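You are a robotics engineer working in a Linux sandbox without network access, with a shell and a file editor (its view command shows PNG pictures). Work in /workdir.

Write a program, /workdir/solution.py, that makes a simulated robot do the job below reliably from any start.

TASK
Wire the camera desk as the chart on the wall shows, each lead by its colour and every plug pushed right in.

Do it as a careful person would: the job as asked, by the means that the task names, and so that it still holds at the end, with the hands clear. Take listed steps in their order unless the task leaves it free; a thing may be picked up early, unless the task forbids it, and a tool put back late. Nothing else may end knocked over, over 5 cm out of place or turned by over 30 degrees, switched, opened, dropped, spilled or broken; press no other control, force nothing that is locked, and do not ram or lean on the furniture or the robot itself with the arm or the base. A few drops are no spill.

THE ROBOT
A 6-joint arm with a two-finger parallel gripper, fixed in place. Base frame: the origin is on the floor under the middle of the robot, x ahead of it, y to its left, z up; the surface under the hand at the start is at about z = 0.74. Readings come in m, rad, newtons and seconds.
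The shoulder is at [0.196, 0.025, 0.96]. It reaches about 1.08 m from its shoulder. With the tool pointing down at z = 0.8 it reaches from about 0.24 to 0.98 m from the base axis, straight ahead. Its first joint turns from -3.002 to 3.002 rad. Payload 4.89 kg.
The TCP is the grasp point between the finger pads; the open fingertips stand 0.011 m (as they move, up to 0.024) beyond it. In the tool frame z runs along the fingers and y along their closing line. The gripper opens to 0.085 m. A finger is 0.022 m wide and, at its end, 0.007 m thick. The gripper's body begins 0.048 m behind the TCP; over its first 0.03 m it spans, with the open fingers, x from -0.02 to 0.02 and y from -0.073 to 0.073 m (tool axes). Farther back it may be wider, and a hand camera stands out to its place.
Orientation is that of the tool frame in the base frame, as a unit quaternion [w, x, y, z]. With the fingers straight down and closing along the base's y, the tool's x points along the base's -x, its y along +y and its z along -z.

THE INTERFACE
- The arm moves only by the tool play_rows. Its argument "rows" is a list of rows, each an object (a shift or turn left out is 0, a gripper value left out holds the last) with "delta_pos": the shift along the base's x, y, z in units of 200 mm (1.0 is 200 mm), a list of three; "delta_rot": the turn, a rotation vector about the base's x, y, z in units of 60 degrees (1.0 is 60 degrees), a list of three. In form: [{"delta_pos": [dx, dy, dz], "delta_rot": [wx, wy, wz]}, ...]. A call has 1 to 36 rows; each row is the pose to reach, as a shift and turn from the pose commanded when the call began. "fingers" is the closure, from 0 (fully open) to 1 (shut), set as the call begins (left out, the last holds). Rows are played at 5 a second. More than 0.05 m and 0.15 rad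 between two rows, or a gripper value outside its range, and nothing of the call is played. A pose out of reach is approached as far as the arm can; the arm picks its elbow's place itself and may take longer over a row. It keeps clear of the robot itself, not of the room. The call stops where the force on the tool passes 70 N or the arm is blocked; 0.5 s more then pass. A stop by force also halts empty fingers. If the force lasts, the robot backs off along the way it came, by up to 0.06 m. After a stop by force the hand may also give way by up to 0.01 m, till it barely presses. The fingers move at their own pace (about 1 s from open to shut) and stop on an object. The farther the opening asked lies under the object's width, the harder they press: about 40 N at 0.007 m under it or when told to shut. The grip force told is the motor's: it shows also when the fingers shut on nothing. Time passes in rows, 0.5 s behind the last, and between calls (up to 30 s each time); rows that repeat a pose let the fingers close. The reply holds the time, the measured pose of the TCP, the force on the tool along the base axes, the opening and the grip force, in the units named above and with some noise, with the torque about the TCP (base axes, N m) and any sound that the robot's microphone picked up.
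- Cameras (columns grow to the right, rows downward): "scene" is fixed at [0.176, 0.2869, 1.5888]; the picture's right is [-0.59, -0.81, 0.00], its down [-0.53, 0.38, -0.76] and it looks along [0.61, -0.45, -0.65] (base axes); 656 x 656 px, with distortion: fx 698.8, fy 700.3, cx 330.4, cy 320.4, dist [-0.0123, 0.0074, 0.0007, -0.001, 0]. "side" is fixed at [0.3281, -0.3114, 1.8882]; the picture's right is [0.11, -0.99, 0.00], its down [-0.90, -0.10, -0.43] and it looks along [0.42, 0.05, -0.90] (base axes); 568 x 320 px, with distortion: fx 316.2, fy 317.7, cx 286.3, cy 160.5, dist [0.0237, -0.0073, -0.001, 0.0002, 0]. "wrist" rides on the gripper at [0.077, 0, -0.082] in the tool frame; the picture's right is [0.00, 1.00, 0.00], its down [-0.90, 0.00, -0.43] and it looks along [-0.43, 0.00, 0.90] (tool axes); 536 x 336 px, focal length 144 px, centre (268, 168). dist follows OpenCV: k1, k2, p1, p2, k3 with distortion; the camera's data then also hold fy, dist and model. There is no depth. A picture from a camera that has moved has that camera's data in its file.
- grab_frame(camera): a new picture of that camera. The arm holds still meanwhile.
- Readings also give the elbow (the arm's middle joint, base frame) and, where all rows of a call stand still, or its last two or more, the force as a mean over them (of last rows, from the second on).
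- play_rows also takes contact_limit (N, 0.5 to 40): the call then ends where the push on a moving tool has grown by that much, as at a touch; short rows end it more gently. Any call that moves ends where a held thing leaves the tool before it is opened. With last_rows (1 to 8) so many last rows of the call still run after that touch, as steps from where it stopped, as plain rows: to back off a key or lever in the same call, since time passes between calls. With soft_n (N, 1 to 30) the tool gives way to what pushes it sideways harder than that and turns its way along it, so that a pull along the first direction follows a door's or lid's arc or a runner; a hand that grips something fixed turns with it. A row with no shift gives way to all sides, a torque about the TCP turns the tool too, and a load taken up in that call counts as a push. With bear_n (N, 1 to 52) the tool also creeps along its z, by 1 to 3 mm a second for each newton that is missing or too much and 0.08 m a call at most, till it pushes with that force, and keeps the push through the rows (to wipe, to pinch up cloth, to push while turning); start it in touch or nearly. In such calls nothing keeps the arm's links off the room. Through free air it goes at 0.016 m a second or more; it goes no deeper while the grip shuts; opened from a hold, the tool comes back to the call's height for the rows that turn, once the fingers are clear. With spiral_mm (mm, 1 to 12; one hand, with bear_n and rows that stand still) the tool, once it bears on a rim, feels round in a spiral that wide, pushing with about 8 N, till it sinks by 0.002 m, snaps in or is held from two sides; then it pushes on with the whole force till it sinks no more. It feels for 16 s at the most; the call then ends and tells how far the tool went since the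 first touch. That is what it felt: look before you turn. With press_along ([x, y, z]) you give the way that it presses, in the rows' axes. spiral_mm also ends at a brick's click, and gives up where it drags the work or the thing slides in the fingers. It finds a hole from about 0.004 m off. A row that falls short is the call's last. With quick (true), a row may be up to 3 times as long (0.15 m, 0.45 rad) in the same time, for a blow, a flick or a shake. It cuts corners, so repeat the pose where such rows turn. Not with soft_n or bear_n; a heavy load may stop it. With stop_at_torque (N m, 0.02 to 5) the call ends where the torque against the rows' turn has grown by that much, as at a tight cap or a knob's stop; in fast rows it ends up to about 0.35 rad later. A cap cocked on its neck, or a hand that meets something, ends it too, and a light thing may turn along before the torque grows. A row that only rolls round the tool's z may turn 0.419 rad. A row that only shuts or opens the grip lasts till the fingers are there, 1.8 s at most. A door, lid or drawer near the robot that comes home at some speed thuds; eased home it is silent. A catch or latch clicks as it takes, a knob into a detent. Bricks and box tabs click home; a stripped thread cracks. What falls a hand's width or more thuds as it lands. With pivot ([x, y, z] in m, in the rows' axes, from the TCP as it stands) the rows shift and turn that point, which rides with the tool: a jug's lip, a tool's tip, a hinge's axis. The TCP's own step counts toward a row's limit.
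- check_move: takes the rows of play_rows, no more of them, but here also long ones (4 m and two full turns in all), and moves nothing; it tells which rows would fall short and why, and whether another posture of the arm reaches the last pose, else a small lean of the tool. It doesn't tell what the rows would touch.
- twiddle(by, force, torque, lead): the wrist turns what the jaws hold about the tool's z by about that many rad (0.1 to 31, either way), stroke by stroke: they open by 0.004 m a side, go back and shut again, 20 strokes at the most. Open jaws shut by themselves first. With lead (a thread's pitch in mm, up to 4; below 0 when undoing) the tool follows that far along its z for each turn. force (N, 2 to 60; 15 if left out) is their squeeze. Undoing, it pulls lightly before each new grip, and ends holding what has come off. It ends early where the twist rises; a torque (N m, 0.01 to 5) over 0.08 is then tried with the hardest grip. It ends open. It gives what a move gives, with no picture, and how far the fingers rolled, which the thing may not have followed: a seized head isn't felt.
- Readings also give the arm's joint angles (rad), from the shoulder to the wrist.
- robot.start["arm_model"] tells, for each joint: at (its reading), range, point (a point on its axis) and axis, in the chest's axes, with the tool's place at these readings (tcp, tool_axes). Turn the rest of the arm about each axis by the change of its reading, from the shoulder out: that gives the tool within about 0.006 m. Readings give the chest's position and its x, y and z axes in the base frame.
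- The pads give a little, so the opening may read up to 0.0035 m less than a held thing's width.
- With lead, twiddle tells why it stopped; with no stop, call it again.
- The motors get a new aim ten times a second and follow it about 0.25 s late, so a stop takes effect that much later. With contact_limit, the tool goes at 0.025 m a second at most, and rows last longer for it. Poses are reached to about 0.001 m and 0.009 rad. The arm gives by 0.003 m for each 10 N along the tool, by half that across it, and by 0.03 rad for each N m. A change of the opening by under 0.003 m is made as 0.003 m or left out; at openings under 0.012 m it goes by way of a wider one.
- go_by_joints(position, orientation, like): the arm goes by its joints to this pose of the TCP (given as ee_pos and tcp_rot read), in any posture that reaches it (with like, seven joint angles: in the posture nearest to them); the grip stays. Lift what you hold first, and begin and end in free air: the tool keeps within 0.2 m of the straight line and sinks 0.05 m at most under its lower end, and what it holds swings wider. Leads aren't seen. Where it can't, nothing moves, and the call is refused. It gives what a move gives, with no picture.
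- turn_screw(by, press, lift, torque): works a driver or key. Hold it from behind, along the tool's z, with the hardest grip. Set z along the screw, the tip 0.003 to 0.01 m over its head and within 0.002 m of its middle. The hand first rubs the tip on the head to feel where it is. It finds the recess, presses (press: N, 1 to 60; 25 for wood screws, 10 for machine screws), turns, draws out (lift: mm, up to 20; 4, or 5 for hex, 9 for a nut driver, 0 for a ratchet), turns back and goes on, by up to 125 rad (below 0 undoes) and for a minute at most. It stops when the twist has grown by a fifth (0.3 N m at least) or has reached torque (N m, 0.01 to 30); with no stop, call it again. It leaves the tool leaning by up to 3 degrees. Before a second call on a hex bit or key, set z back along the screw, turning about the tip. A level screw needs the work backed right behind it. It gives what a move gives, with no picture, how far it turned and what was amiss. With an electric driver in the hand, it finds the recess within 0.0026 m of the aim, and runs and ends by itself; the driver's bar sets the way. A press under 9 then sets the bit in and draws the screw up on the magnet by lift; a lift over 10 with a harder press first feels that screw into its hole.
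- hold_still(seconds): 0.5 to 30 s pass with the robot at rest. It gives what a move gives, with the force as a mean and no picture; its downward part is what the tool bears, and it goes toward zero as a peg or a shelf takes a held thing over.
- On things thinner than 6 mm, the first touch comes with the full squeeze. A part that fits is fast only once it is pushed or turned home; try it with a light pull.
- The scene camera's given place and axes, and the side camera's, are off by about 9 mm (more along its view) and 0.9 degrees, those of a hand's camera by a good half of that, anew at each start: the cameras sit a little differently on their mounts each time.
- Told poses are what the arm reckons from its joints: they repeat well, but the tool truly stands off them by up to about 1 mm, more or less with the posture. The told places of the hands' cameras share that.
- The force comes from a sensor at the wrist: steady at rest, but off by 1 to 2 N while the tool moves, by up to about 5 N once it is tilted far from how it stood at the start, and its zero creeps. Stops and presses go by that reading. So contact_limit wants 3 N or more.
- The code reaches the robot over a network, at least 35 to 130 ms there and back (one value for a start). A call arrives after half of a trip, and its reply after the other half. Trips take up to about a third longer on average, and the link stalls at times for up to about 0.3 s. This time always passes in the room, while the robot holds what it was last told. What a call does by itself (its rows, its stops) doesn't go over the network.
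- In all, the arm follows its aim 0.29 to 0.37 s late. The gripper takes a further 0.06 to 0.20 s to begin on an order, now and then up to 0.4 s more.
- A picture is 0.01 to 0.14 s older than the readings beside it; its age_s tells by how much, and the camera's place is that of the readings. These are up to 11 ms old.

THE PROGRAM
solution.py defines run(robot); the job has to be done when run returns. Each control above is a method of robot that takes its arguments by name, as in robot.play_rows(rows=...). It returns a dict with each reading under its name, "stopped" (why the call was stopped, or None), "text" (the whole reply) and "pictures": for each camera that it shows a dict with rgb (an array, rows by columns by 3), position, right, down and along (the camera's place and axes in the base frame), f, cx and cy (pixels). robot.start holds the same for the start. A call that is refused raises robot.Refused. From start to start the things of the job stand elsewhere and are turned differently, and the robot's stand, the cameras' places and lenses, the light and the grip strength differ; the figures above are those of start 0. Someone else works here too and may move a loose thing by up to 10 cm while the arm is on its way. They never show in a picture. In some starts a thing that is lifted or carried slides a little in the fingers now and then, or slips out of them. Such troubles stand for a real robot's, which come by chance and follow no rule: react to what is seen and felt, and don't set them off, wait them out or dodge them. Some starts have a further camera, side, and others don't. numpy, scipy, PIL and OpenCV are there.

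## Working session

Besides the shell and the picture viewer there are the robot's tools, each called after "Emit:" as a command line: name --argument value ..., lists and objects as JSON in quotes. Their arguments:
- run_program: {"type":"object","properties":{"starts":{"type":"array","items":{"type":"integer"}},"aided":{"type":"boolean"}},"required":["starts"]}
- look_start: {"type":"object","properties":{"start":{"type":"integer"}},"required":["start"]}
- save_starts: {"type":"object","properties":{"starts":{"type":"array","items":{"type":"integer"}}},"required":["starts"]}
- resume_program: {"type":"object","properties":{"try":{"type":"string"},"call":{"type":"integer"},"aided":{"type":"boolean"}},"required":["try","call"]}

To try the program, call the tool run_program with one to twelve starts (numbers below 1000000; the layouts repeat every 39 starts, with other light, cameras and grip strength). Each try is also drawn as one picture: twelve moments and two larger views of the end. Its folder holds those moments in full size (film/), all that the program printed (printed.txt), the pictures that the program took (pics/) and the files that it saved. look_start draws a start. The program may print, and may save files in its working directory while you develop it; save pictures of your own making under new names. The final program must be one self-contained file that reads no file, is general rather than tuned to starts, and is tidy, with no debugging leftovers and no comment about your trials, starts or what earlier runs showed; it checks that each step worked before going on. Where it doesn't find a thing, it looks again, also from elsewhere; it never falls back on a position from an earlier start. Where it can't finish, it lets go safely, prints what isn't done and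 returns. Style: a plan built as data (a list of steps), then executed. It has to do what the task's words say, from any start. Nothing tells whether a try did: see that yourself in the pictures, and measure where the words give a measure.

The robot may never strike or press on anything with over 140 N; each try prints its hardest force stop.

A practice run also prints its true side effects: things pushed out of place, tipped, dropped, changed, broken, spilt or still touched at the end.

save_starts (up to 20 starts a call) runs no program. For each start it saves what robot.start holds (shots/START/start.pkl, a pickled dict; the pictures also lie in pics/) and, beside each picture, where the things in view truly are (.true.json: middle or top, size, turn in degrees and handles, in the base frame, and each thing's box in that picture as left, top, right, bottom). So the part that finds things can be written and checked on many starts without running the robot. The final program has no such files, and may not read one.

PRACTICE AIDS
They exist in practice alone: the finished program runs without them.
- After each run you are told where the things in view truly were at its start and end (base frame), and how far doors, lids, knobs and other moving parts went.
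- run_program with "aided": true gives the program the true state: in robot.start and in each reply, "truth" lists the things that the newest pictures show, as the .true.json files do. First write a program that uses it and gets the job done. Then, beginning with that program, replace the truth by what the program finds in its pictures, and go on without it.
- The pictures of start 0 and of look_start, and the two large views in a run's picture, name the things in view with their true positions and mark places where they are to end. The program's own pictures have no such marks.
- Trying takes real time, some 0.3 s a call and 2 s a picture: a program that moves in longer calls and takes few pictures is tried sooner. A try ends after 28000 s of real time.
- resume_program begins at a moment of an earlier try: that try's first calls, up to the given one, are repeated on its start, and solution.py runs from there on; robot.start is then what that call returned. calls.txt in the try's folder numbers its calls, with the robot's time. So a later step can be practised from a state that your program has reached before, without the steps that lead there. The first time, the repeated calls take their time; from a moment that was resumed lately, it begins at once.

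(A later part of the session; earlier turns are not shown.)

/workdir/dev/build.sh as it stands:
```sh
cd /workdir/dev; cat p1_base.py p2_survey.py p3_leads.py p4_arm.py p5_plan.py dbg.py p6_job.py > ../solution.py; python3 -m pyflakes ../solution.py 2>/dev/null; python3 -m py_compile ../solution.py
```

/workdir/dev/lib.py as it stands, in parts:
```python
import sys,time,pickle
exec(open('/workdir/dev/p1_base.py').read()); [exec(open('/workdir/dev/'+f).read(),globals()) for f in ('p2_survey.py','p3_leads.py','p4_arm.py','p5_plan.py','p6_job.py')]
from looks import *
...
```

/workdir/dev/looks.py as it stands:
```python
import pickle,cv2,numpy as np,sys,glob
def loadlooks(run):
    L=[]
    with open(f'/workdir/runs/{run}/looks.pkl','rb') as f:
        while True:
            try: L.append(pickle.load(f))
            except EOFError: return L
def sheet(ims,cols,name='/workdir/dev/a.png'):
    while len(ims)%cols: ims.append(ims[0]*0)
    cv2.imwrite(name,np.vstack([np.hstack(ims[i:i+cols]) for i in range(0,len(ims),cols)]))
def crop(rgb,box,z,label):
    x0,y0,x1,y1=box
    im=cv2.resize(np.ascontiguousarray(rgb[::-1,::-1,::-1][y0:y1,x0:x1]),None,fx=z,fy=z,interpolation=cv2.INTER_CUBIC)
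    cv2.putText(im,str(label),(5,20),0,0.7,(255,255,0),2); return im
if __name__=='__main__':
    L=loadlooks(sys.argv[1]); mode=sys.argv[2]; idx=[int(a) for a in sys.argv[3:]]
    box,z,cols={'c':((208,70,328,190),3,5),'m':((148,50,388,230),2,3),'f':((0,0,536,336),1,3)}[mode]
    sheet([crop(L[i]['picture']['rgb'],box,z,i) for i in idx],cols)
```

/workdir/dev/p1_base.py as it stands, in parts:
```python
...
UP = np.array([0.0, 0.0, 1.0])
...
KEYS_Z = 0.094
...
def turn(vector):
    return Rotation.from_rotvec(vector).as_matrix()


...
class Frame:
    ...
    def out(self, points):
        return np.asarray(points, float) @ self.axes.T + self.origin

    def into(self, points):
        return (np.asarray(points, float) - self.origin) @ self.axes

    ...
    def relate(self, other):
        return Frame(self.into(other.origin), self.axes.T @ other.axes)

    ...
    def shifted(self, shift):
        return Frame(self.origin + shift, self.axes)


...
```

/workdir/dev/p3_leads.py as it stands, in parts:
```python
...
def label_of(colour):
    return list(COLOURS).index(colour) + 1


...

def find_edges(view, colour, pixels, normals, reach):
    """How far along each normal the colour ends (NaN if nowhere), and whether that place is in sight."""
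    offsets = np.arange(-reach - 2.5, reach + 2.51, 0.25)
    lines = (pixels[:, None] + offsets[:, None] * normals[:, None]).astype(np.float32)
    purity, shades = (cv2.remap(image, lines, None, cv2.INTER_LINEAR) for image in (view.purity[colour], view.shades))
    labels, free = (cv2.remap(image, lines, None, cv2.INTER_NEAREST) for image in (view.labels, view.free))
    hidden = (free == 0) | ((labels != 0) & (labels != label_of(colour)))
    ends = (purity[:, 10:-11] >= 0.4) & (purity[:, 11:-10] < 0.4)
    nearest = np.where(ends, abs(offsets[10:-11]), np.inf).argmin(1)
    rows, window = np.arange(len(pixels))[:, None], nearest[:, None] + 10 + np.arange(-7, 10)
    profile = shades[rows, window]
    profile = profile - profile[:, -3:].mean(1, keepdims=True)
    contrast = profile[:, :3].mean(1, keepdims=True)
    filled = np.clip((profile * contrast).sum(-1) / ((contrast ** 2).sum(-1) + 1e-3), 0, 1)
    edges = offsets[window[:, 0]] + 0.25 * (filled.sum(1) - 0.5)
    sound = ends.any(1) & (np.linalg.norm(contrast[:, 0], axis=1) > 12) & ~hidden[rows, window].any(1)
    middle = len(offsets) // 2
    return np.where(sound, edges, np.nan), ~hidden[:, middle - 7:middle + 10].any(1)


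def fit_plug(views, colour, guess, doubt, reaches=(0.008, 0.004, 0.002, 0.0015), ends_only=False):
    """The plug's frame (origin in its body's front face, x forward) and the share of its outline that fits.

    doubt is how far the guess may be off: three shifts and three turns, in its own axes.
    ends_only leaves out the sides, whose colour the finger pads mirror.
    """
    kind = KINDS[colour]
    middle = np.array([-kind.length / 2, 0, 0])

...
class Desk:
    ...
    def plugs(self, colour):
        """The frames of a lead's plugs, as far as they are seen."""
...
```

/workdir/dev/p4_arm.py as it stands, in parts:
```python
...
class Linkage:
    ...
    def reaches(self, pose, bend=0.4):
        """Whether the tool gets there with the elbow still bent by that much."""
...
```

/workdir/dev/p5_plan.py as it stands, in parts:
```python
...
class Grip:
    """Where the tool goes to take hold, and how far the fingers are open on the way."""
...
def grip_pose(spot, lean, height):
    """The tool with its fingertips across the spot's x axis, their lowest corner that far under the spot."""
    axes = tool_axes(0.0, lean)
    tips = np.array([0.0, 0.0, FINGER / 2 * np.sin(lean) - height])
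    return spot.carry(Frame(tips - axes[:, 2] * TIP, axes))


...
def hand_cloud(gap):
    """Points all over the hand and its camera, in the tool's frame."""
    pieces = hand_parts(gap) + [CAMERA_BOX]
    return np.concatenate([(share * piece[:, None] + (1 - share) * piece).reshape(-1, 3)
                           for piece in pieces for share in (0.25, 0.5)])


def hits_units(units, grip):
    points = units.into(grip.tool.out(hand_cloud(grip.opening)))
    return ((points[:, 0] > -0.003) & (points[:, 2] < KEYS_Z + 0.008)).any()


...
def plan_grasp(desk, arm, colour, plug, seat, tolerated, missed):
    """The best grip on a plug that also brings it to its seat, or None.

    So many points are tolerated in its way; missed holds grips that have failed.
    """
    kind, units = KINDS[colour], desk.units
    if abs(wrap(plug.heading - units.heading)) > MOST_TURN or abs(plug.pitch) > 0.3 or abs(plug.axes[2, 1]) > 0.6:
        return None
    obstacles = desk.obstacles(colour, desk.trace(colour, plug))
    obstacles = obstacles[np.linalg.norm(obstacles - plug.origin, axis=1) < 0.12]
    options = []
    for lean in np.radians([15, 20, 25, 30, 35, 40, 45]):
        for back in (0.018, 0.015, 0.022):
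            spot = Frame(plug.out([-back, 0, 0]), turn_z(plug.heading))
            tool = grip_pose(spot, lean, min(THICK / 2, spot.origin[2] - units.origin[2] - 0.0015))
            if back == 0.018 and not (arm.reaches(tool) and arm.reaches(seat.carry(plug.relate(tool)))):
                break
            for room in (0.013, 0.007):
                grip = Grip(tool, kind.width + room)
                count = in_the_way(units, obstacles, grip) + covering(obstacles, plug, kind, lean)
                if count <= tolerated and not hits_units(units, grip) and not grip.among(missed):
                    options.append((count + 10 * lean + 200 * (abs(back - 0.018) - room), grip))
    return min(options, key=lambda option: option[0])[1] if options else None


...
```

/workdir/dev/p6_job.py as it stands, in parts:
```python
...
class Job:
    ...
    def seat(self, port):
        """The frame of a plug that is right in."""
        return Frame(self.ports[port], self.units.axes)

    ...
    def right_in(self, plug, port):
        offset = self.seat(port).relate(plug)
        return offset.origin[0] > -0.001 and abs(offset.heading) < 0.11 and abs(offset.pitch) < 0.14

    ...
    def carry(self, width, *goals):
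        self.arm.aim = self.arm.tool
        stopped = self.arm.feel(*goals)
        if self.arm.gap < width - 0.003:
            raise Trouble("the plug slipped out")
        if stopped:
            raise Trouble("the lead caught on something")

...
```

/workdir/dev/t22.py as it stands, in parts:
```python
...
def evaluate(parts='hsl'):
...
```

```bash
cd /workdir/dev; cat p6_job.py
```

```text
# ---------------------------------------------------------------- the job

# Poses of the tool: x, y, z in the units' frame, heading and lean in degrees.
OVERVIEW = (-0.25, 0.0, 0.27, 0, 20)
CHART_STATIONS = [(-0.25, 0.2, 0.27, 0, 50), (-0.2, 0.1, 0.33, 15, 55), (-0.2, 0.3, 0.33, -10, 55)]
SURVEY = [(-0.07, 0.20, 0.14, 30, 30), (-0.09, 0.26, 0.20, 0, 12), (-0.05, 0.26, 0.11, 0, 35),
          (-0.08, 0.12, 0.13, -35, 35), (-0.05, 0.10, 0.11, 0, 35), (-0.07, -0.02, 0.10, 0, 48),
          (-0.05, -0.10, 0.11, 0, 35), (-0.08, -0.10, 0.13, 30, 35), (-0.09, -0.12, 0.20, 0, 12),
          (-0.06, -0.23, 0.11, 0, 38), (-0.07, -0.35, 0.11, 0, 42), (-0.08, -0.25, 0.13, -35, 35)]
# The leads are looked over in a zigzag along the units; a second row lies farther back.
ZIGZAG = [(-0.08, 0.15, 12), (-0.19, 0.17, 16), (-0.05, 0.16, 4), (-0.14, 0.14, 20)]
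STATIONS = [(x - back, y, z, 0, lean) for back in (0.0, 0.15)
            for y, (x, z, lean) in zip(np.arange(-0.52, 0.45, 0.08), ZIGZAG * 4)]
WHOLE_DESK = (-0.4, 0.3)
HOVER_Z, CARRY_Z = 0.095, 0.07
# The aim at a port, to the left and upward, allows for the droop of a held plug.
AIM = np.array([0.0, -0.0003, 0.0008])
# Against the dark panel a held plug seems this much higher and more nose-up than over the desk.
SEEMING = Frame(np.array([0.0, 0.0, 0.0007]), turn([0.0, -0.035, 0.0]))
# How many points of other leads may lie in the fingers' way, try by try.
TOLERATED = (3, 3, 3, 3, 12, 12, 25, 25, 50, 50, 3, 25)
# Where to try next, to the left and upward, when a plug's nose meets the rim.
SEARCH = np.array([(0, 2), (0, -2), (1.5, 0), (-1.5, 0), (0, 4), (0, -4), (1.5, 2), (-1.5, 2), (1.5, -2), (-1.5, -2)]) / 1000


class Job:
    """What the robot knows of the desk, and the things it does there."""

    def __init__(self, robot):
        self.robot = robot
        self.arm = Arm(robot)
        self.units = None
        self.wiring = {}
        self.ports = {}
        self.lying = {}
        self.filled = set()
        self.views = {}
        self.tugged = []
        self.missed = []

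    # ------------------------------------------------------------ looking

    def pose(self, x, y, z, heading, lean):
        """A pose of the tool given in the units' frame, drawn in toward the robot if it is out of reach."""
        pose = self.units.carry(Frame(np.array([x, y, z]), tool_axes(np.radians(heading), np.radians(lean))))
        for _ in range(30):
            if self.arm.reaches(pose, 0.3):
                break
            pose.origin[:2] *= 0.985
        return pose

    def look_from(self, station):
        self.arm.travel(self.pose(*station), gap=OPEN)
        return self.arm.look()

    def all_views(self):
        """A new view of every camera."""
        return [View(self.robot.grab_frame(camera=camera)["pictures"][camera]) for camera in self.robot.start["pictures"]]

    def scan(self, low_y, high_y, far_back):
        """The desk between two values of y; views are kept until the hand touches something."""
        stations = [s for s in STATIONS[:None if far_back else len(STATIONS) // 2] if low_y - 0.2 < s[1] < high_y + 0.2]
        missing = sorted((station for station in stations if station not in self.views), key=lambda station: station[1])
        if missing and self.units.into(self.arm.tool.origin)[1] > (missing[0][1] + missing[-1][1]) / 2:
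            missing.reverse()
        for station in missing:
            self.views[station] = self.look_from(station)
        desk = Desk([self.views[station] for station in stations], self.units, max(low_y - 0.22, -0.57), high_y + 0.22)
        DEBUG('desk', desk=desk)
        return desk

    def seat(self, port):
        """The frame of a plug that is right in."""
        return Frame(self.ports[port], self.units.axes)

    def stands_in(self, colour, plug, port):
        """Whether a plug has its nose in a port."""
        kind, seat = KINDS[colour], self.seat(port)
        depth, *aside = seat.into(plug.out([kind.nose, 0, 0]))
        middle = [-kind.length / 2, 0, 0]
        return (depth > -0.002 and np.hypot(*aside) < 0.01) or np.linalg.norm(plug.out(middle) - seat.out(middle)) < 0.006

    def plug_at(self, desk, colour, port):
        """The frame of the plug that stands in a port, or None."""
        seat, kind = self.seat(port), KINDS[colour]
        plug, fit = fit_plug(desk.views, colour, seat, [0.004, 0.004, 0.002, 0.01 if kind.round else 0.1, 0.1, 0.2])
        touching = desk.shows(colour, plug.out([[-0.004, 0, 0], [-0.006, 0, 0]])) > 0.6
        DEBUG('at port', colour=colour, port=port, plug=plug, fit=fit, touching=touching, job=self)
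        plugs = [plug] if fit > 0.45 and touching else desk.plugs(colour)
        return next((plug for plug in plugs if self.stands_in(colour, plug, port)), None)

    def right_in(self, plug, port):
        offset = self.seat(port).relate(plug)
        return offset.origin[0] > -0.001 and abs(offset.heading) < 0.11 and abs(offset.pitch) < 0.14

    def loose_plugs(self, desk, colour):
        """The plugs of a lead that are not in its ports, from left to right."""
        loose = [plug for plug in desk.plugs(colour)
                 if not any(self.stands_in(colour, plug, port) for port in self.wiring[colour])]
        return sorted(loose, key=lambda plug: -self.units.into(plug.origin)[1])

    def note_plugs(self, desk, colour):
        """Note where a lead's loose plugs lie, the left one for its left port; gives those seen by port."""
        plugs = self.loose_plugs(desk, colour)
        if len(plugs) == 2:
            self.filled -= set(self.wiring[colour])
        empty = [port for port in self.wiring[colour] if port not in self.filled]
        if len(plugs) == 1:
            empty.sort(key=lambda port: np.linalg.norm(self.units.out(self.lying[port].origin) - plugs[0].origin))
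        self.lying.update((port, self.units.relate(plug)) for port, plug in zip(empty, plugs))
        return dict(zip(empty, plugs))

    def find_plug(self, port):
        """A close scan of the desk round a port and its lead's loose plugs, and the plug for that port."""
        colour = self.colour_of(port)

        def span(margin):
            ys = [self.lying[end].origin[1] for end in self.wiring[colour] if end not in self.filled] + [PORTS[port][0]]
            return min(ys) - margin, max(ys) + margin

        for bounds, far_back in ((span(0.0), False), (span(0.05), True), (WHOLE_DESK, True)):
            plugs = self.note_plugs(self.scan(*bounds, far_back), colour)
            if set(plugs) | self.filled >= set(self.wiring[colour]):
                break
            if far_back or not plugs:
                self.views = {}
        low_y, high_y = span(0.0)
        desk = self.scan(low_y, high_y, self.lying[port].origin[0] < -0.15)
        for other, ports in self.wiring.items():
            if other != colour and any(low_y - 0.08 < self.lying[end].origin[1] < high_y + 0.08 for end in set(ports) - self.filled):
                self.note_plugs(desk, other)
        plugs = self.note_plugs(desk, colour)
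        if not plugs:
            raise Trouble("the plug was not found")
        return desk, plugs.get(port) or next(iter(plugs.values()))

    def colour_of(self, port):
        return next(colour for colour, ports in self.wiring.items() if port in ports)

    # ------------------------------------------------------------ handling

    def level(self, height):
        return self.units.origin[2] + height

    def laid_flat(self, plug):
        """A plug's frame without the small errors of sight, if it lies flat on the desk."""
        if abs(plug.pitch) < 0.05 and plug.origin[2] < self.level(THICK / 2 + 0.0032):
            return Frame(np.r_[plug.origin[:2], self.level(THICK / 2)], turn_z(plug.heading))
        # The shaded underside makes a plug seem higher than it is.
        return plug.shifted(-0.001 * UP)

    def hover(self, grip, colour, plug):
        """Go over a grip; if it is on a plug, make sure that this still lies where it was seen."""
        self.arm.travel(backed_off(grip.tool, self.level(HOVER_Z)), gap=grip.opening)
        self.views = {}
        if plug is None:
            return
        seen, fit = fit_plug([self.arm.look()], colour, plug, [0.003, 0.003, 0.0005, 0.02, 0.02, 0.05], (0.005, 0.002))
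        DEBUG('hover', shift=plug.into(seen.origin), fit=fit)
        if fit < 0.45 or np.linalg.norm(seen.origin - plug.origin) > 0.004:
            raise Trouble(f"the {colour} plug is not where it was seen")

    def let_go(self, opening):
        """Open the fingers a little and draw them out the way they came."""
        self.arm.grip(opening)
        if self.arm.feel(backed_off(self.arm.tool, self.level(HOVER_Z))):
            self.arm.grip(opening + 0.012)
            self.arm.feel(backed_off(self.arm.tool, self.level(HOVER_Z)), limit=12)

    def take(self, grip, width):
        """Go down to a grip, or to the desk if that is higher, and shut the fingers on a thing of that width."""
        arm = self.arm
        arm.aim = arm.tool
        arm.feel(grip.tool, limit=6, step=0.004)
        sunk = min(grip.tool.out([FINGER / 2, 0, TIP])[2] - self.level(0.0), 0.0)
        if arm.tool.origin[2] > grip.tool.origin[2] - sunk + 0.0025:
            trouble = "something lay under the fingers"
        else:
            arm.grip(max(width - 0.012, 0))
            if abs(arm.gap - width) < 0.0022:
                return
            trouble = f"the fingers shut to {arm.gap:.4f} m"
        self.missed.append(grip)
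        self.let_go(grip.opening)
        raise Trouble(trouble)

    def take_plug(self, colour, plug, grip):
        """Take hold of a plug; gives its frame in the tool's."""
        self.hover(grip, colour, plug)
        self.take(grip, KINDS[colour].width)
        # The pads centre the plug and square it up.
        held = self.arm.tool.relate(plug)
        return Frame(held.origin * [1, 0, 1], turn([0, -np.arctan2(held.axes[2, 0], held.axes[0, 0]), 0]))

    def seen_in_hand(self, colour, held, doubt):
        """The held plug's frame in the tool's by the hand camera, and how well it fits."""
        view = self.arm.look(mask_hand=False)
        tool = self.arm.tool
        seen, fit = fit_plug([view], colour, tool.carry(held), [doubt, 1e-4, doubt, 1e-3, 25 * doubt, 1e-3],
                             (2 * doubt, 0.004, 0.002, 0.0015), ends_only=True)
        DEBUG('in hand', colour=colour, arm=self.arm, held=held, seen=tool.relate(seen), fit=fit)
        return tool.relate(seen), fit

    def carry(self, width, *goals):
        self.arm.aim = self.arm.tool
        stopped = self.arm.feel(*goals)
        if self.arm.gap < width - 0.003:
            raise Trouble("the plug slipped out")
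        if stopped:
            raise Trouble("the lead caught on something")

    def press(self, aim, depth, limit):
        """Push toward a depth beyond the aim till the force has grown by the limit; gives the depth reached."""
        way = self.units.axes[:, 0]
        self.arm.feel(aim.shifted(way * depth), limit=limit, step=0.0025)
        return way @ (self.arm.tool.origin - aim.origin), self.arm.heard_snap

    def ease(self):
        """Take the push off."""
        arm, way = self.arm, self.units.axes[:, 0]
        arm.move(arm.aim.shifted(way * (way @ (arm.tool.origin - arm.aim.origin) + 0.0005)))

    def push_in(self, home, kind):
        """Push the held plug into its port till it snaps; home is the tool's pose with the plug right in."""
        arm, (way, left, up) = self.arm, self.units.axes.T
        depth, snapped = self.press(home, 0.009, 22)
        aim, rim = home, min(depth, 0.003 - kind.nose)
        for sideways, upward in SEARCH:
            if snapped or depth > rim + 0.001:
                break
            back, aim = aim.shifted(way * (rim - 0.004)), home.shifted(left * sideways + up * upward)
            arm.move(back, aim.shifted(way * (rim - 0.004)))
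            depth, snapped = self.press(aim, rim + 0.007, 11)
            DEBUG('search', depth=depth, sideways=sideways, upward=upward)
        for limit in (24, 32):
            if snapped or depth <= rim + 0.001:
                break
            self.ease()
            depth, snapped = self.press(aim, 0.013, limit)
        DEBUG('pushed', depth=depth, snapped=snapped, offset=self.units.axes.T @ (arm.tool.origin - home.origin))
        self.ease()
        return snapped

    def plug_in(self, colour, plug, grip, port):
        """Take a plug and push it into a port; failing that, lay it down again."""
        arm, kind, way = self.arm, KINDS[colour], self.units.axes[:, 0]
        target = self.seat(port).shifted(self.units.axes @ AIM)
        held = self.take_plug(colour, plug, grip)
        taken = arm.tool
        lifted = backed_off(taken, taken.origin[2] + CARRY_Z - THICK / 2)
        way_back = [lifted, taken]
        try:
            first, _ = self.seen_in_hand(colour, held, 0.002)
            home = target.carry(held.inverse())
            before = home.shifted(-way * (kind.nose + 0.009))
            above = before.shifted(UP * (CARRY_Z - PORT_Z) - way * 0.012)
            self.carry(kind.width, lifted, above, before)
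            way_back = [before, above] + way_back
            later, fit = self.seen_in_hand(colour, first, 0.004)
            slid, nose = first.carry(SEEMING).relate(later), np.array([kind.nose, 0, 0])
            if fit > 0.6 and (np.linalg.norm(slid.out(nose) - nose) > 0.0025 or abs(slid.pitch) > 0.075):
                DEBUG('slid', by=slid.origin, pitch=float(np.degrees(slid.pitch)))
                home = target.carry(held.carry(slid).inverse())
                if hits_units(self.units, Grip(home, kind.width)) or not arm.reaches(home, 0.25):
                    raise Trouble("the plug slid too far in the fingers")
                before = home.shifted(-way * (kind.nose + 0.009))
            arm.settle(before)
            if not self.push_in(home, kind):
                raise Trouble("the plug did not go in")
        except Trouble:
            if arm.gap > kind.width - 0.003:
                arm.feel(*way_back, limit=12)
            raise
        finally:
            self.let_go(kind.width + 0.008)

    def reseat(self, desk, colour, plug, port):
        """Straighten a plug that stands in its port and push it right in."""
        arm, kind, way = self.arm, KINDS[colour], self.units.axes[:, 0]
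        plug = plug.shifted(-0.001 * UP)
        grip = plan_grasp(desk, arm, colour, plug, self.seat(port), 60, self.missed)
        DEBUG('grasp', colour=colour, port='RESEAT ' + port, plug=plug, grip=grip, job=self)
        if grip is None:
            raise Trouble("the plug cannot be got at")
        home = self.seat(port).carry(self.take_plug(colour, plug, grip).inverse())
        try:
            arm.aim = arm.tool
            arm.feel(home.shifted(way * self.seat(port).into(plug.origin)[0]), limit=20, step=0.001)
            depth, snapped = self.press(home, 0.009, 26)
            DEBUG('pushed', depth=depth, snapped=snapped, offset=self.units.axes.T @ (arm.tool.origin - home.origin))
            self.ease()
        finally:
            self.let_go(kind.width + 0.008)

    def tug(self, colour, plug, tolerated, coming=np.zeros((0, 2))):
        """Drag a plug to a place where it lies free, also of a lead that is about to lie on the course coming."""
        arm, y = self.arm, self.units.into(plug.origin)[1]
        anchor = next((self.ports[port] for port in self.wiring[colour] if port in self.filled), None)
        coming = self.units.out(np.c_[coming, np.zeros(len(coming))])[:, :2]
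        tug = plan_tug(self.scan(y, y, True), arm, colour, plug, anchor, coming, tolerated, self.missed, self.tugged)
        if tug is None:
            raise Trouble(f"the {colour} plug cannot be got at")
        DEBUG('tug', colour=colour, ahead=len(coming) > 0, spot=self.units.into(tug.spot), width=tug.width, shift=self.units.axes.T @ (tug.end.tool.origin - tug.grip.tool.origin))
        by_body = tug.width > 2 * CABLE_RADIUS
        self.tugged.append(tug.spot)
        self.hover(tug.grip, colour, plug if by_body else None)
        self.take(tug.grip, tug.width)
        arm.aim = start = arm.tool
        end = tug.end.tool.shifted(UP * (start.origin[2] - tug.grip.tool.origin[2]))
        # A cable is let go just over the desk with the fingers wide, lest it cling to a pad.
        laid = [end.shifted(UP * 0.001)] if by_body else []
        try:
            arm.feel(start.shifted(UP * 0.008), end.shifted(UP * 0.008), *laid, limit=6)
        finally:
            self.let_go(tug.end.opening)

    # ------------------------------------------------------------ the steps

    def find_units(self):
        """Find the row of units, with the arm swung aside if it hides them, and then from close by."""
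        start = self.arm.tool
        drawn_in = Frame(np.r_[0.42 * start.origin[:2] / np.linalg.norm(start.origin[:2]), DESK_Z + 0.36], start.axes)
        for swing in (None, 0.0, -0.5, 0.0, 0.5, 1.0):
            if swing is not None:
                self.arm.travel(Frame(np.zeros(3), turn_z(swing)).carry(drawn_in))
            self.units, score = max(map(find_units, self.all_views()), key=lambda found: found[1])
            if score > 0.8:
                self.units, score = find_units(self.look_from(OVERVIEW))
                if score > 0.8:
                    return
                self.arm.travel(drawn_in)
        self.units = None
        raise Trouble("they were not seen")

    def read_chart(self):
        for station in [OVERVIEW] + CHART_STATIONS:
            self.arm.travel(self.pose(*station))
            for view in self.all_views():
                colours = chart_colours(view, self.units)
                if colours:
                    self.wiring = dict(zip(colours, CHART_ROWS))
                    return
        raise Trouble("its rows were not all seen")

    def find_ports(self):
        views = []
        for back, aside in ((0.0, 0.0), (0.01, 0.03), (0.005, -0.03)):
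            views += [self.look_from((x - back, y + aside, *rest)) for x, y, *rest in SURVEY]
            try:
                self.arm.mount, self.units, self.ports = fit_ports(views, self.units)
                DEBUG('rack', job=self)
                return
            except Trouble as trouble:
                print(f"{trouble}; looking again")
        raise Trouble("they were not all seen")

    def find_leads(self):
        """Note where the plugs lie. Each is looked for again in its turn; one not seen now, first before its port."""
        self.lying = {port: Frame(np.array([-0.1, y, 0.0]), np.eye(3)) for port, (y, _, _) in PORTS.items()}
        desk = self.scan(*WHOLE_DESK, False)
        for colour in self.wiring:
            self.note_plugs(desk, colour)

    def connect(self, port, may_replan=False):
        """Plug a lead's end into its port, after dragging aside any loose plug that the lead would then cover."""
        colour, cleared = self.colour_of(port), set(self.wiring[self.colour_of(port)])
        for attempt, tolerated in enumerate(TOLERATED):
            try:
                desk, plug = self.find_plug(port)
                orders = best_orders(self.lying, self.filled)
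                if may_replan and attempt == 0 and orders[port][0] > min(orders.values())[0] + 0.3:
                    raise Replan
                plug = self.laid_flat(plug)
                grip = plan_grasp(desk, self.arm, colour, plug, self.seat(port), tolerated, self.missed)
                DEBUG('grasp', colour=colour, port=port, plug=plug, grip=grip, job=self)
                course = course_with(self.lying, self.wiring[colour], self.filled | {port})
                covered = [other for other in orders if other not in cleared and hindrance(course, self.lying[other]) > 0.55]
                if grip is None:
                    self.tug(colour, plug, tolerated)
                elif covered:
                    cleared.add(covered[0])
                    self.tug(self.colour_of(covered[0]), self.laid_flat(self.units.carry(self.lying[covered[0]])), TOLERATED[0], course)
                else:
                    self.plug_in(colour, plug, grip, port)
                    self.filled.add(port)
                    return
            except Trouble as trouble:
                print(f"{colour} lead, {port}: {trouble}; looking again")
                DEBUG('TROUBLE', what=str(trouble))
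                self.views = {}
        raise Trouble("the plug is not in")

    def inspect(self):
        """Look at every port, and put right each plug that is not right in."""
        for rounds_left in range(4, -1, -1):
            self.views = {}
            desk = self.scan(*WHOLE_DESK, False)
            plugs = {(colour, port): self.plug_at(desk, colour, port) for colour, ports in self.wiring.items() for port in ports}
            self.filled = {port for (_, port), plug in plugs.items() if plug}
            amiss = [end for end, plug in plugs.items() if not (plug and self.right_in(plug, end[1]))]
            if not amiss:
                return
            for colour, port in amiss if rounds_left else []:
                try:
                    y = PORTS[port][0]
                    desk = self.scan(y, y, False)
                    plug = self.plug_at(desk, colour, port)
                    if plug is None:
                        self.connect(port)
                    elif not self.right_in(plug, port):
                        self.reseat(desk, colour, plug, port)
                except Trouble as trouble:
                    print(f"{colour} lead, {port}: {trouble}")
                    DEBUG('TROUBLE', what=str(trouble))
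        raise Trouble("not right in: " + ", ".join(f"{colour} at {port}" for colour, port in amiss))

    def withdraw(self):
        self.arm.travel(self.pose(*OVERVIEW), gap=OPEN)


# ---------------------------------------------------------------- the plan

@dataclass
class Step:
    name: str
    action: object
    port: str = None


PREPARATION = [Step("find the units", Job.find_units), Step("read the chart", Job.read_chart),
               Step("find the ports", Job.find_ports), Step("find the leads", Job.find_leads)]
CLOSING = [Step("see that every plug is right in", Job.inspect), Step("take the hand away", Job.withdraw)]


def wiring_plan(job, given_up):
    """The steps that are left, with the plugs in the best order for the way they lie."""
    _, order = min(best_orders(job.lying, job.filled).values(), default=(0.0, []))
    DEBUG('plan', cost=float(_), order=' '.join(job.colour_of(p)[0].upper() + str(job.wiring[job.colour_of(p)].index(p) + 1) for p in order))
    return [Step(f"plug the {job.colour_of(port)} lead into {port}", Job.connect, port)
            for port in order if port not in given_up] + CLOSING


def run(robot):
    job = Job(robot)
    for step in PREPARATION:
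        try:
            step.action(job)
        except Trouble as trouble:
            print(f"Not done: {step.name} ({trouble}). No lead is plugged in.")
            return
    given_up, replans = set(), 0
    plan = wiring_plan(job, given_up)
    while plan:
        step = plan.pop(0)
        try:
            if step.port:
                step.action(job, step.port, may_replan=replans < 8 and not given_up)
            else:
                step.action(job)
        except Replan:
            replans += 1
            plan = wiring_plan(job, given_up)
        except Trouble as trouble:
            print(f"Not done: {step.name} ({trouble}).")
            given_up.add(step.port)
    DEBUG('end', job=job)
```

```bash
cd /workdir/dev; python3 - <<'EOF'
s=open('p3_leads.py').read()
a=s.index('def find_edges'); b=s.index('def fit_plug')
new='''def find_edges(view, colour, pixels, normals, reach):
    """How far along each normal the colour ends (NaN if nowhere), and whether that place is in sight."""

    def along(offsets, image, mode=cv2.INTER_LINEAR):
        return cv2.remap(image, (pixels[:, None] + offsets[..., None] * normals[:, None]).astype(np.float32), None, mode)

    def hidden(offsets):
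        labels, free = (along(offsets, image, cv2.INTER_NEAREST) for image in (view.labels, view.free))
        return ((free == 0) | ((labels != 0) & (labels != label_of(colour)))).any(1)

    offsets = np.arange(-reach, reach + 2.01, 0.25)
    purity = along(offsets, view.purity[colour])
    ends = (purity[:, :-1] >= 0.4) & (purity[:, 1:] < 0.4)
    edges = offsets[np.where(ends, abs(offsets[:-1]), np.inf).argmin(1)]
    # Each edge is moved till it lies halfway between the shades on its two sides.
    window = np.arange(-2, 2.01, 0.25)
    for _ in range(3):
        profile = along(edges[:, None] + window, view.shades)
        profile = profile - profile[:, -3:].mean(1, keepdims=True)
        contrast = profile[:, :3].mean(1, keepdims=True)
        filled = np.clip((profile * contrast).sum(-1) / ((contrast ** 2).sum(-1) + 1e-3), 0, 1)
        edges = edges + 0.25 * (filled.sum(1) - len(window) / 2)
    sound = ends.any(1) & (np.linalg.norm(contrast[:, 0], axis=1) > 12) & ~hidden(edges[:, None] + window)
    return np.where(sound, edges, np.nan), ~hidden(window)


'''
open('p3_leads.py','w').write(s[:a]+new+s[b:])
EOF
cat lib.py; bash build.sh; cat > t23.py <<'EOF'
src=open('t22.py').read().split("if __name__")[0]
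exec(src)
evaluate('hslv')
EOF
time python3 t23.py
```

```text
import sys,time,pickle
exec(open('/workdir/dev/p1_base.py').read()); [exec(open('/workdir/dev/'+f).read(),globals()) for f in ('p2_survey.py','p3_leads.py','p4_arm.py','p5_plan.py','p6_job.py')]
from looks import *
np.set_printoptions(suppress=True,linewidth=200,precision=4)
VERB=[0]
def DEBUG(kind,**k):
    if VERB[0]: print(kind,k)
def hv(l,mount=None): return HandView(l['picture'],l['mount'] if mount is None else mount,Frame(*l['tool']),hand_parts(l['gap']))
def tplug(t):
    h=np.radians(t['yaw']+90); R=turn_z(h); nose=t['size'][2]-0.042
    return Frame(np.array(t['centre'])+R[:,0]*(0.042-nose)/2,R)
def show_fit(v,colour,plug,z=10,half=20,reach=2,gamma=1.0,label=''):
    kind=KINDS[colour]; c=v.project(plug.out([-0.021,0,0])).round().astype(int)
    M=np.array([[z,0,-(c[0]-half)*z+(z-1)/2],[0,z,-(c[1]-half)*z+(z-1)/2]],float)
    im=cv2.warpAffine(((v.rgb[...,::-1]/255.)**gamma*255).astype(np.uint8),M,(2*half*z,2*half*z),flags=cv2.INTER_CUBIC)
    pts,n=outline_points(v,plug,kind); px=v.project(plug.out(pts)); e,seen=find_edges(v,colour,px,n,reach)
    f=lambda p:tuple((M@np.r_[p,1]).round().astype(int).tolist())
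    for p,nn,ee in zip(px,n,e):
        cv2.circle(im,f(p),2,(255,255,255),-1)
        if np.isfinite(ee): cv2.circle(im,f(p+nn*ee),2,(255,0,255),-1)
    im=np.ascontiguousarray(im[::-1,::-1]); cv2.putText(im,str(label),(5,20),0,0.6,(255,255,0),2)
    return im
PAL=np.array(list(COLOURS.values()))[:,::-1]
def rack(run):
    o,a,ports,mount=pickle.load(open(f'/workdir/runs/{run}/rack.pkl','rb')); return Frame(o,a),ports,mount
def top(U,points,labels,yc,label='',half=0.2,depth=0.33,s=1000):
    P=U.into(points); o=np.argsort(P[:,2]); P=P[o]; labels=labels[o]
    im=np.full((int(depth*s),int(2*half*s),3),30,np.uint8)
    for p,l in zip(P,labels):
        c,r=int((yc+half-p[1])*s),int(-p[0]*s); col=PAL[l-1]*(0.6+p[2]*12)+p[2]*1500
        cv2.rectangle(im,(c-1,r-1),(c+1,r+1),np.clip(col,0,255).tolist(),-1)
    cv2.putText(im,str(label),(5,im.shape[0]-8),0,0.6,(255,255,0),2); cv2.rectangle(im,(0,0),im.shape[1::-1],(90,90,90),1); return im
def labelim(v): return np.where(v.labels[...,None]>0,PAL[v.labels.astype(int)-1][...,::-1],0).astype(np.uint8)
hand 0 tipz,pitch err mean [0.23 1.41] sd [0.78 1.09] max [2.9 6.4]
hand 1 tipz,pitch err mean [1.05 0.85] sd [0.67 0.77] max [1.4 1.6]
s start2 [-0.1  0.2  0.8  0.3  0.6  0.9] sd [0.4 0.3 0.1 0.4 0.2 0. ]
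s start3 [0.1 0.  0.6 0.1 0.6 0.9] sd [0.4 0.2 0.1 0.5 0.4 0.1]
s start1 [0.3 0.3 0.4 0.2 0.6 0.9] sd [0.3 0.4 0.1 0.4 0.3 0.1]
s start14 [0.7 0.1 0.6 0.3 0.4 0.8] sd [0.3 0.2 0.1 0.4 0.3 0.1]
s start26 [0.2 0.5 1.1 0.2 0.6 0.9] sd [0.3 0.2 0.2 0.4 0.3 0.1]
s start35 [-0.1  0.2  0.4  0.4  0.7  0.9] sd [0.3 0.2 0.2 0.4 0.2 0. ]
s start4 [-0.2  0.5  0.6  0.4  0.5  0.9] sd [0.3 0.2 0.2 0.3 0.3 0. ]
s start6 [-0.8  0.7  1.7  0.3  0.1  0.8] sd [0.4 0.2 0.2 0.9 0.5 0.1]
s mean [0.   0.32 0.78 0.28 0.51 0.88] between [0.41 0.22 0.41 0.11 0.19 0.04] within [0.34 0.23 0.16 0.5  0.34 0.06] minfit 0.64
l start2 [0.  0.5 0.5 0.2 0.5 1. ] sd [0.3 0.3 0.2 0.3 0.3 0. ]
l start3 [ 0.2 -0.3  0.4  0.   0.3  1. ] sd [0.4 0.3 0.3 0.4 0.4 0. ]
l start1 [0.3 0.2 0.3 0.2 0.4 1. ] sd [0.2 0.4 0.2 0.4 0.3 0. ]
l start14 [0.3 0.1 0.4 0.1 0.3 1. ] sd [0.3 0.4 0.2 0.3 0.2 0. ]
l start26 [0.2 1.1 0.7 0.2 0.8 0.9] sd [0.3 0.4 0.4 0.4 0.3 0. ]
l start35 [-0.1  0.2  0.2  0.1  0.4  1. ] sd [0.3 0.3 0.3 0.4 0.2 0. ]
l start4 [-0.8  0.3  0.7 -0.1  0.3  0.9] sd [0.4 0.3 0.3 0.3 0.4 0.1]
l start6 [-1.   1.7  1.8  0.5  0.5  0.9] sd [0.4 0.6 0.3 0.6 0.8 0. ]
l mean [-0.12  0.48  0.61  0.14  0.43  0.95] between [0.49 0.6  0.47 0.16 0.15 0.01] within [0.34 0.38 0.26 0.4  0.42 0.03] minfit 0.81
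real	0m48.030s
user	0m45.591s
sys	0m1.321s
```

```bash
cd /workdir/dev; python3 - <<'EOF'
s=open('p6_job.py').read()
def rep(a,b,n=1):
    global s
    assert s.count(a)==n,(a,s.count(a))
    s=s.replace(a,b)
rep("SEEMING = Frame(np.array([0.0, 0.0, 0.0007]), turn([0.0, -0.035, 0.0]))","SEEMING = Frame(np.array([0.0, 0.0, 0.0002]), turn([0.0, -0.02, 0.0]))")
rep("> 0.0025 or abs(slid.pitch) > 0.075","> 0.0028 or abs(slid.pitch) > 0.09")
rep("return plug.shifted(-0.001 * UP)","return plug.shifted(-SHADE * UP)")
rep("        # The shaded underside makes a plug seem higher than it is.\n","")
rep("plug = plug.shifted(-0.001 * UP)","plug = plug.shifted(-SHADE * UP)")
rep("# How many points of other","# Its shaded underside makes a plug seem this much higher than it is.\nSHADE = 0.0006\n# How many points of other")
rep('''    def right_in(self, plug, port):
        offset = self.seat(port).relate(plug)
        return offset.origin[0] > -0.001 and abs(offset.heading) < 0.11 and abs(offset.pitch) < 0.14
''','''    def right_in(self, plug, port, flush):
        """Whether a plug sits straight and, to a millimetre, at the depth flush."""
        offset = self.seat(port).relate(plug)
        return offset.origin[0] > flush - 0.001 and abs(offset.heading) < 0.09 and abs(offset.pitch) < 0.14
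''')
rep('''            amiss = [end for end, plug in plugs.items() if not (plug and self.right_in(plug, end[1]))]
''','''            # The usual depth of the plugs tells how a flush one looks in these views.
            depths = [self.seat(port).into(plug.origin)[0] for (_, port), plug in plugs.items() if plug]
            flush = np.clip(np.median(depths + [0.0]), -0.0012, 0.0006)
            amiss = [end for end, plug in plugs.items() if not (plug and self.right_in(plug, end[1], flush))]
''')
rep("elif not self.right_in(plug, port):","elif not self.right_in(plug, port, flush):")
open('p6_job.py','w').write(s)
s=open('p5_plan.py').read()
rep("abs(plug.pitch) > 0.3 or","abs(plug.pitch) > 0.42 or")
rep('''            if back == 0.018 and not (arm.reaches(tool) and arm.reaches(seat.carry(plug.relate(tool)))):
                break
''','''            home = seat.carry(plug.relate(tool))
            if back == 0.018 and not (arm.reaches(tool) and arm.reaches(home)):
                break
            if hits_units(units, Grip(home, kind.width + 0.008)):
                continue
''')
open('p5_plan.py','w').write(s)
EOF
cat > t24.py <<'EOF'
exec(open('lib.py').read())
U=Frame(np.zeros(3),np.eye(3))
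for back in (0.015,0.018,0.022):
  for lean in (0,5,10,15,20,30,45,55,60):
    tool=grip_pose(Frame(np.array([-back,0,0.04]),np.eye(3)),np.radians(lean),0.0055)
    p=tool.out(hand_cloud(0.029)); p=p[p[:,2]<KEYS_Z+0.008]
    print(back,lean,round(p[:,0].max()*1000,1),end=' | ')
  print()
EOF
python3 t24.py
```

```text
0.015 0 4.5 | 0.015 5 0.6 | 0.015 10 -3.4 | 0.015 15 -4.4 | 0.015 20 -4.7 | 0.015 30 -5.5 | 0.015 45 -7.2 | 0.015 55 -8.7 | 0.015 60 -9.5 | 
0.018 0 1.5 | 0.018 5 -2.4 | 0.018 10 -6.4 | 0.018 15 -7.4 | 0.018 20 -7.7 | 0.018 30 -8.5 | 0.018 45 -10.2 | 0.018 55 -11.7 | 0.018 60 -12.5 | 
0.022 0 -2.5 | 0.022 5 -6.4 | 0.022 10 -10.4 | 0.022 15 -11.4 | 0.022 20 -11.7 | 0.022 30 -12.5 | 0.022 45 -14.2 | 0.022 55 -15.7 | 0.022 60 -16.5 | 
```

```bash
cd /workdir/dev; bash build.sh
```

```text
(no output)
```

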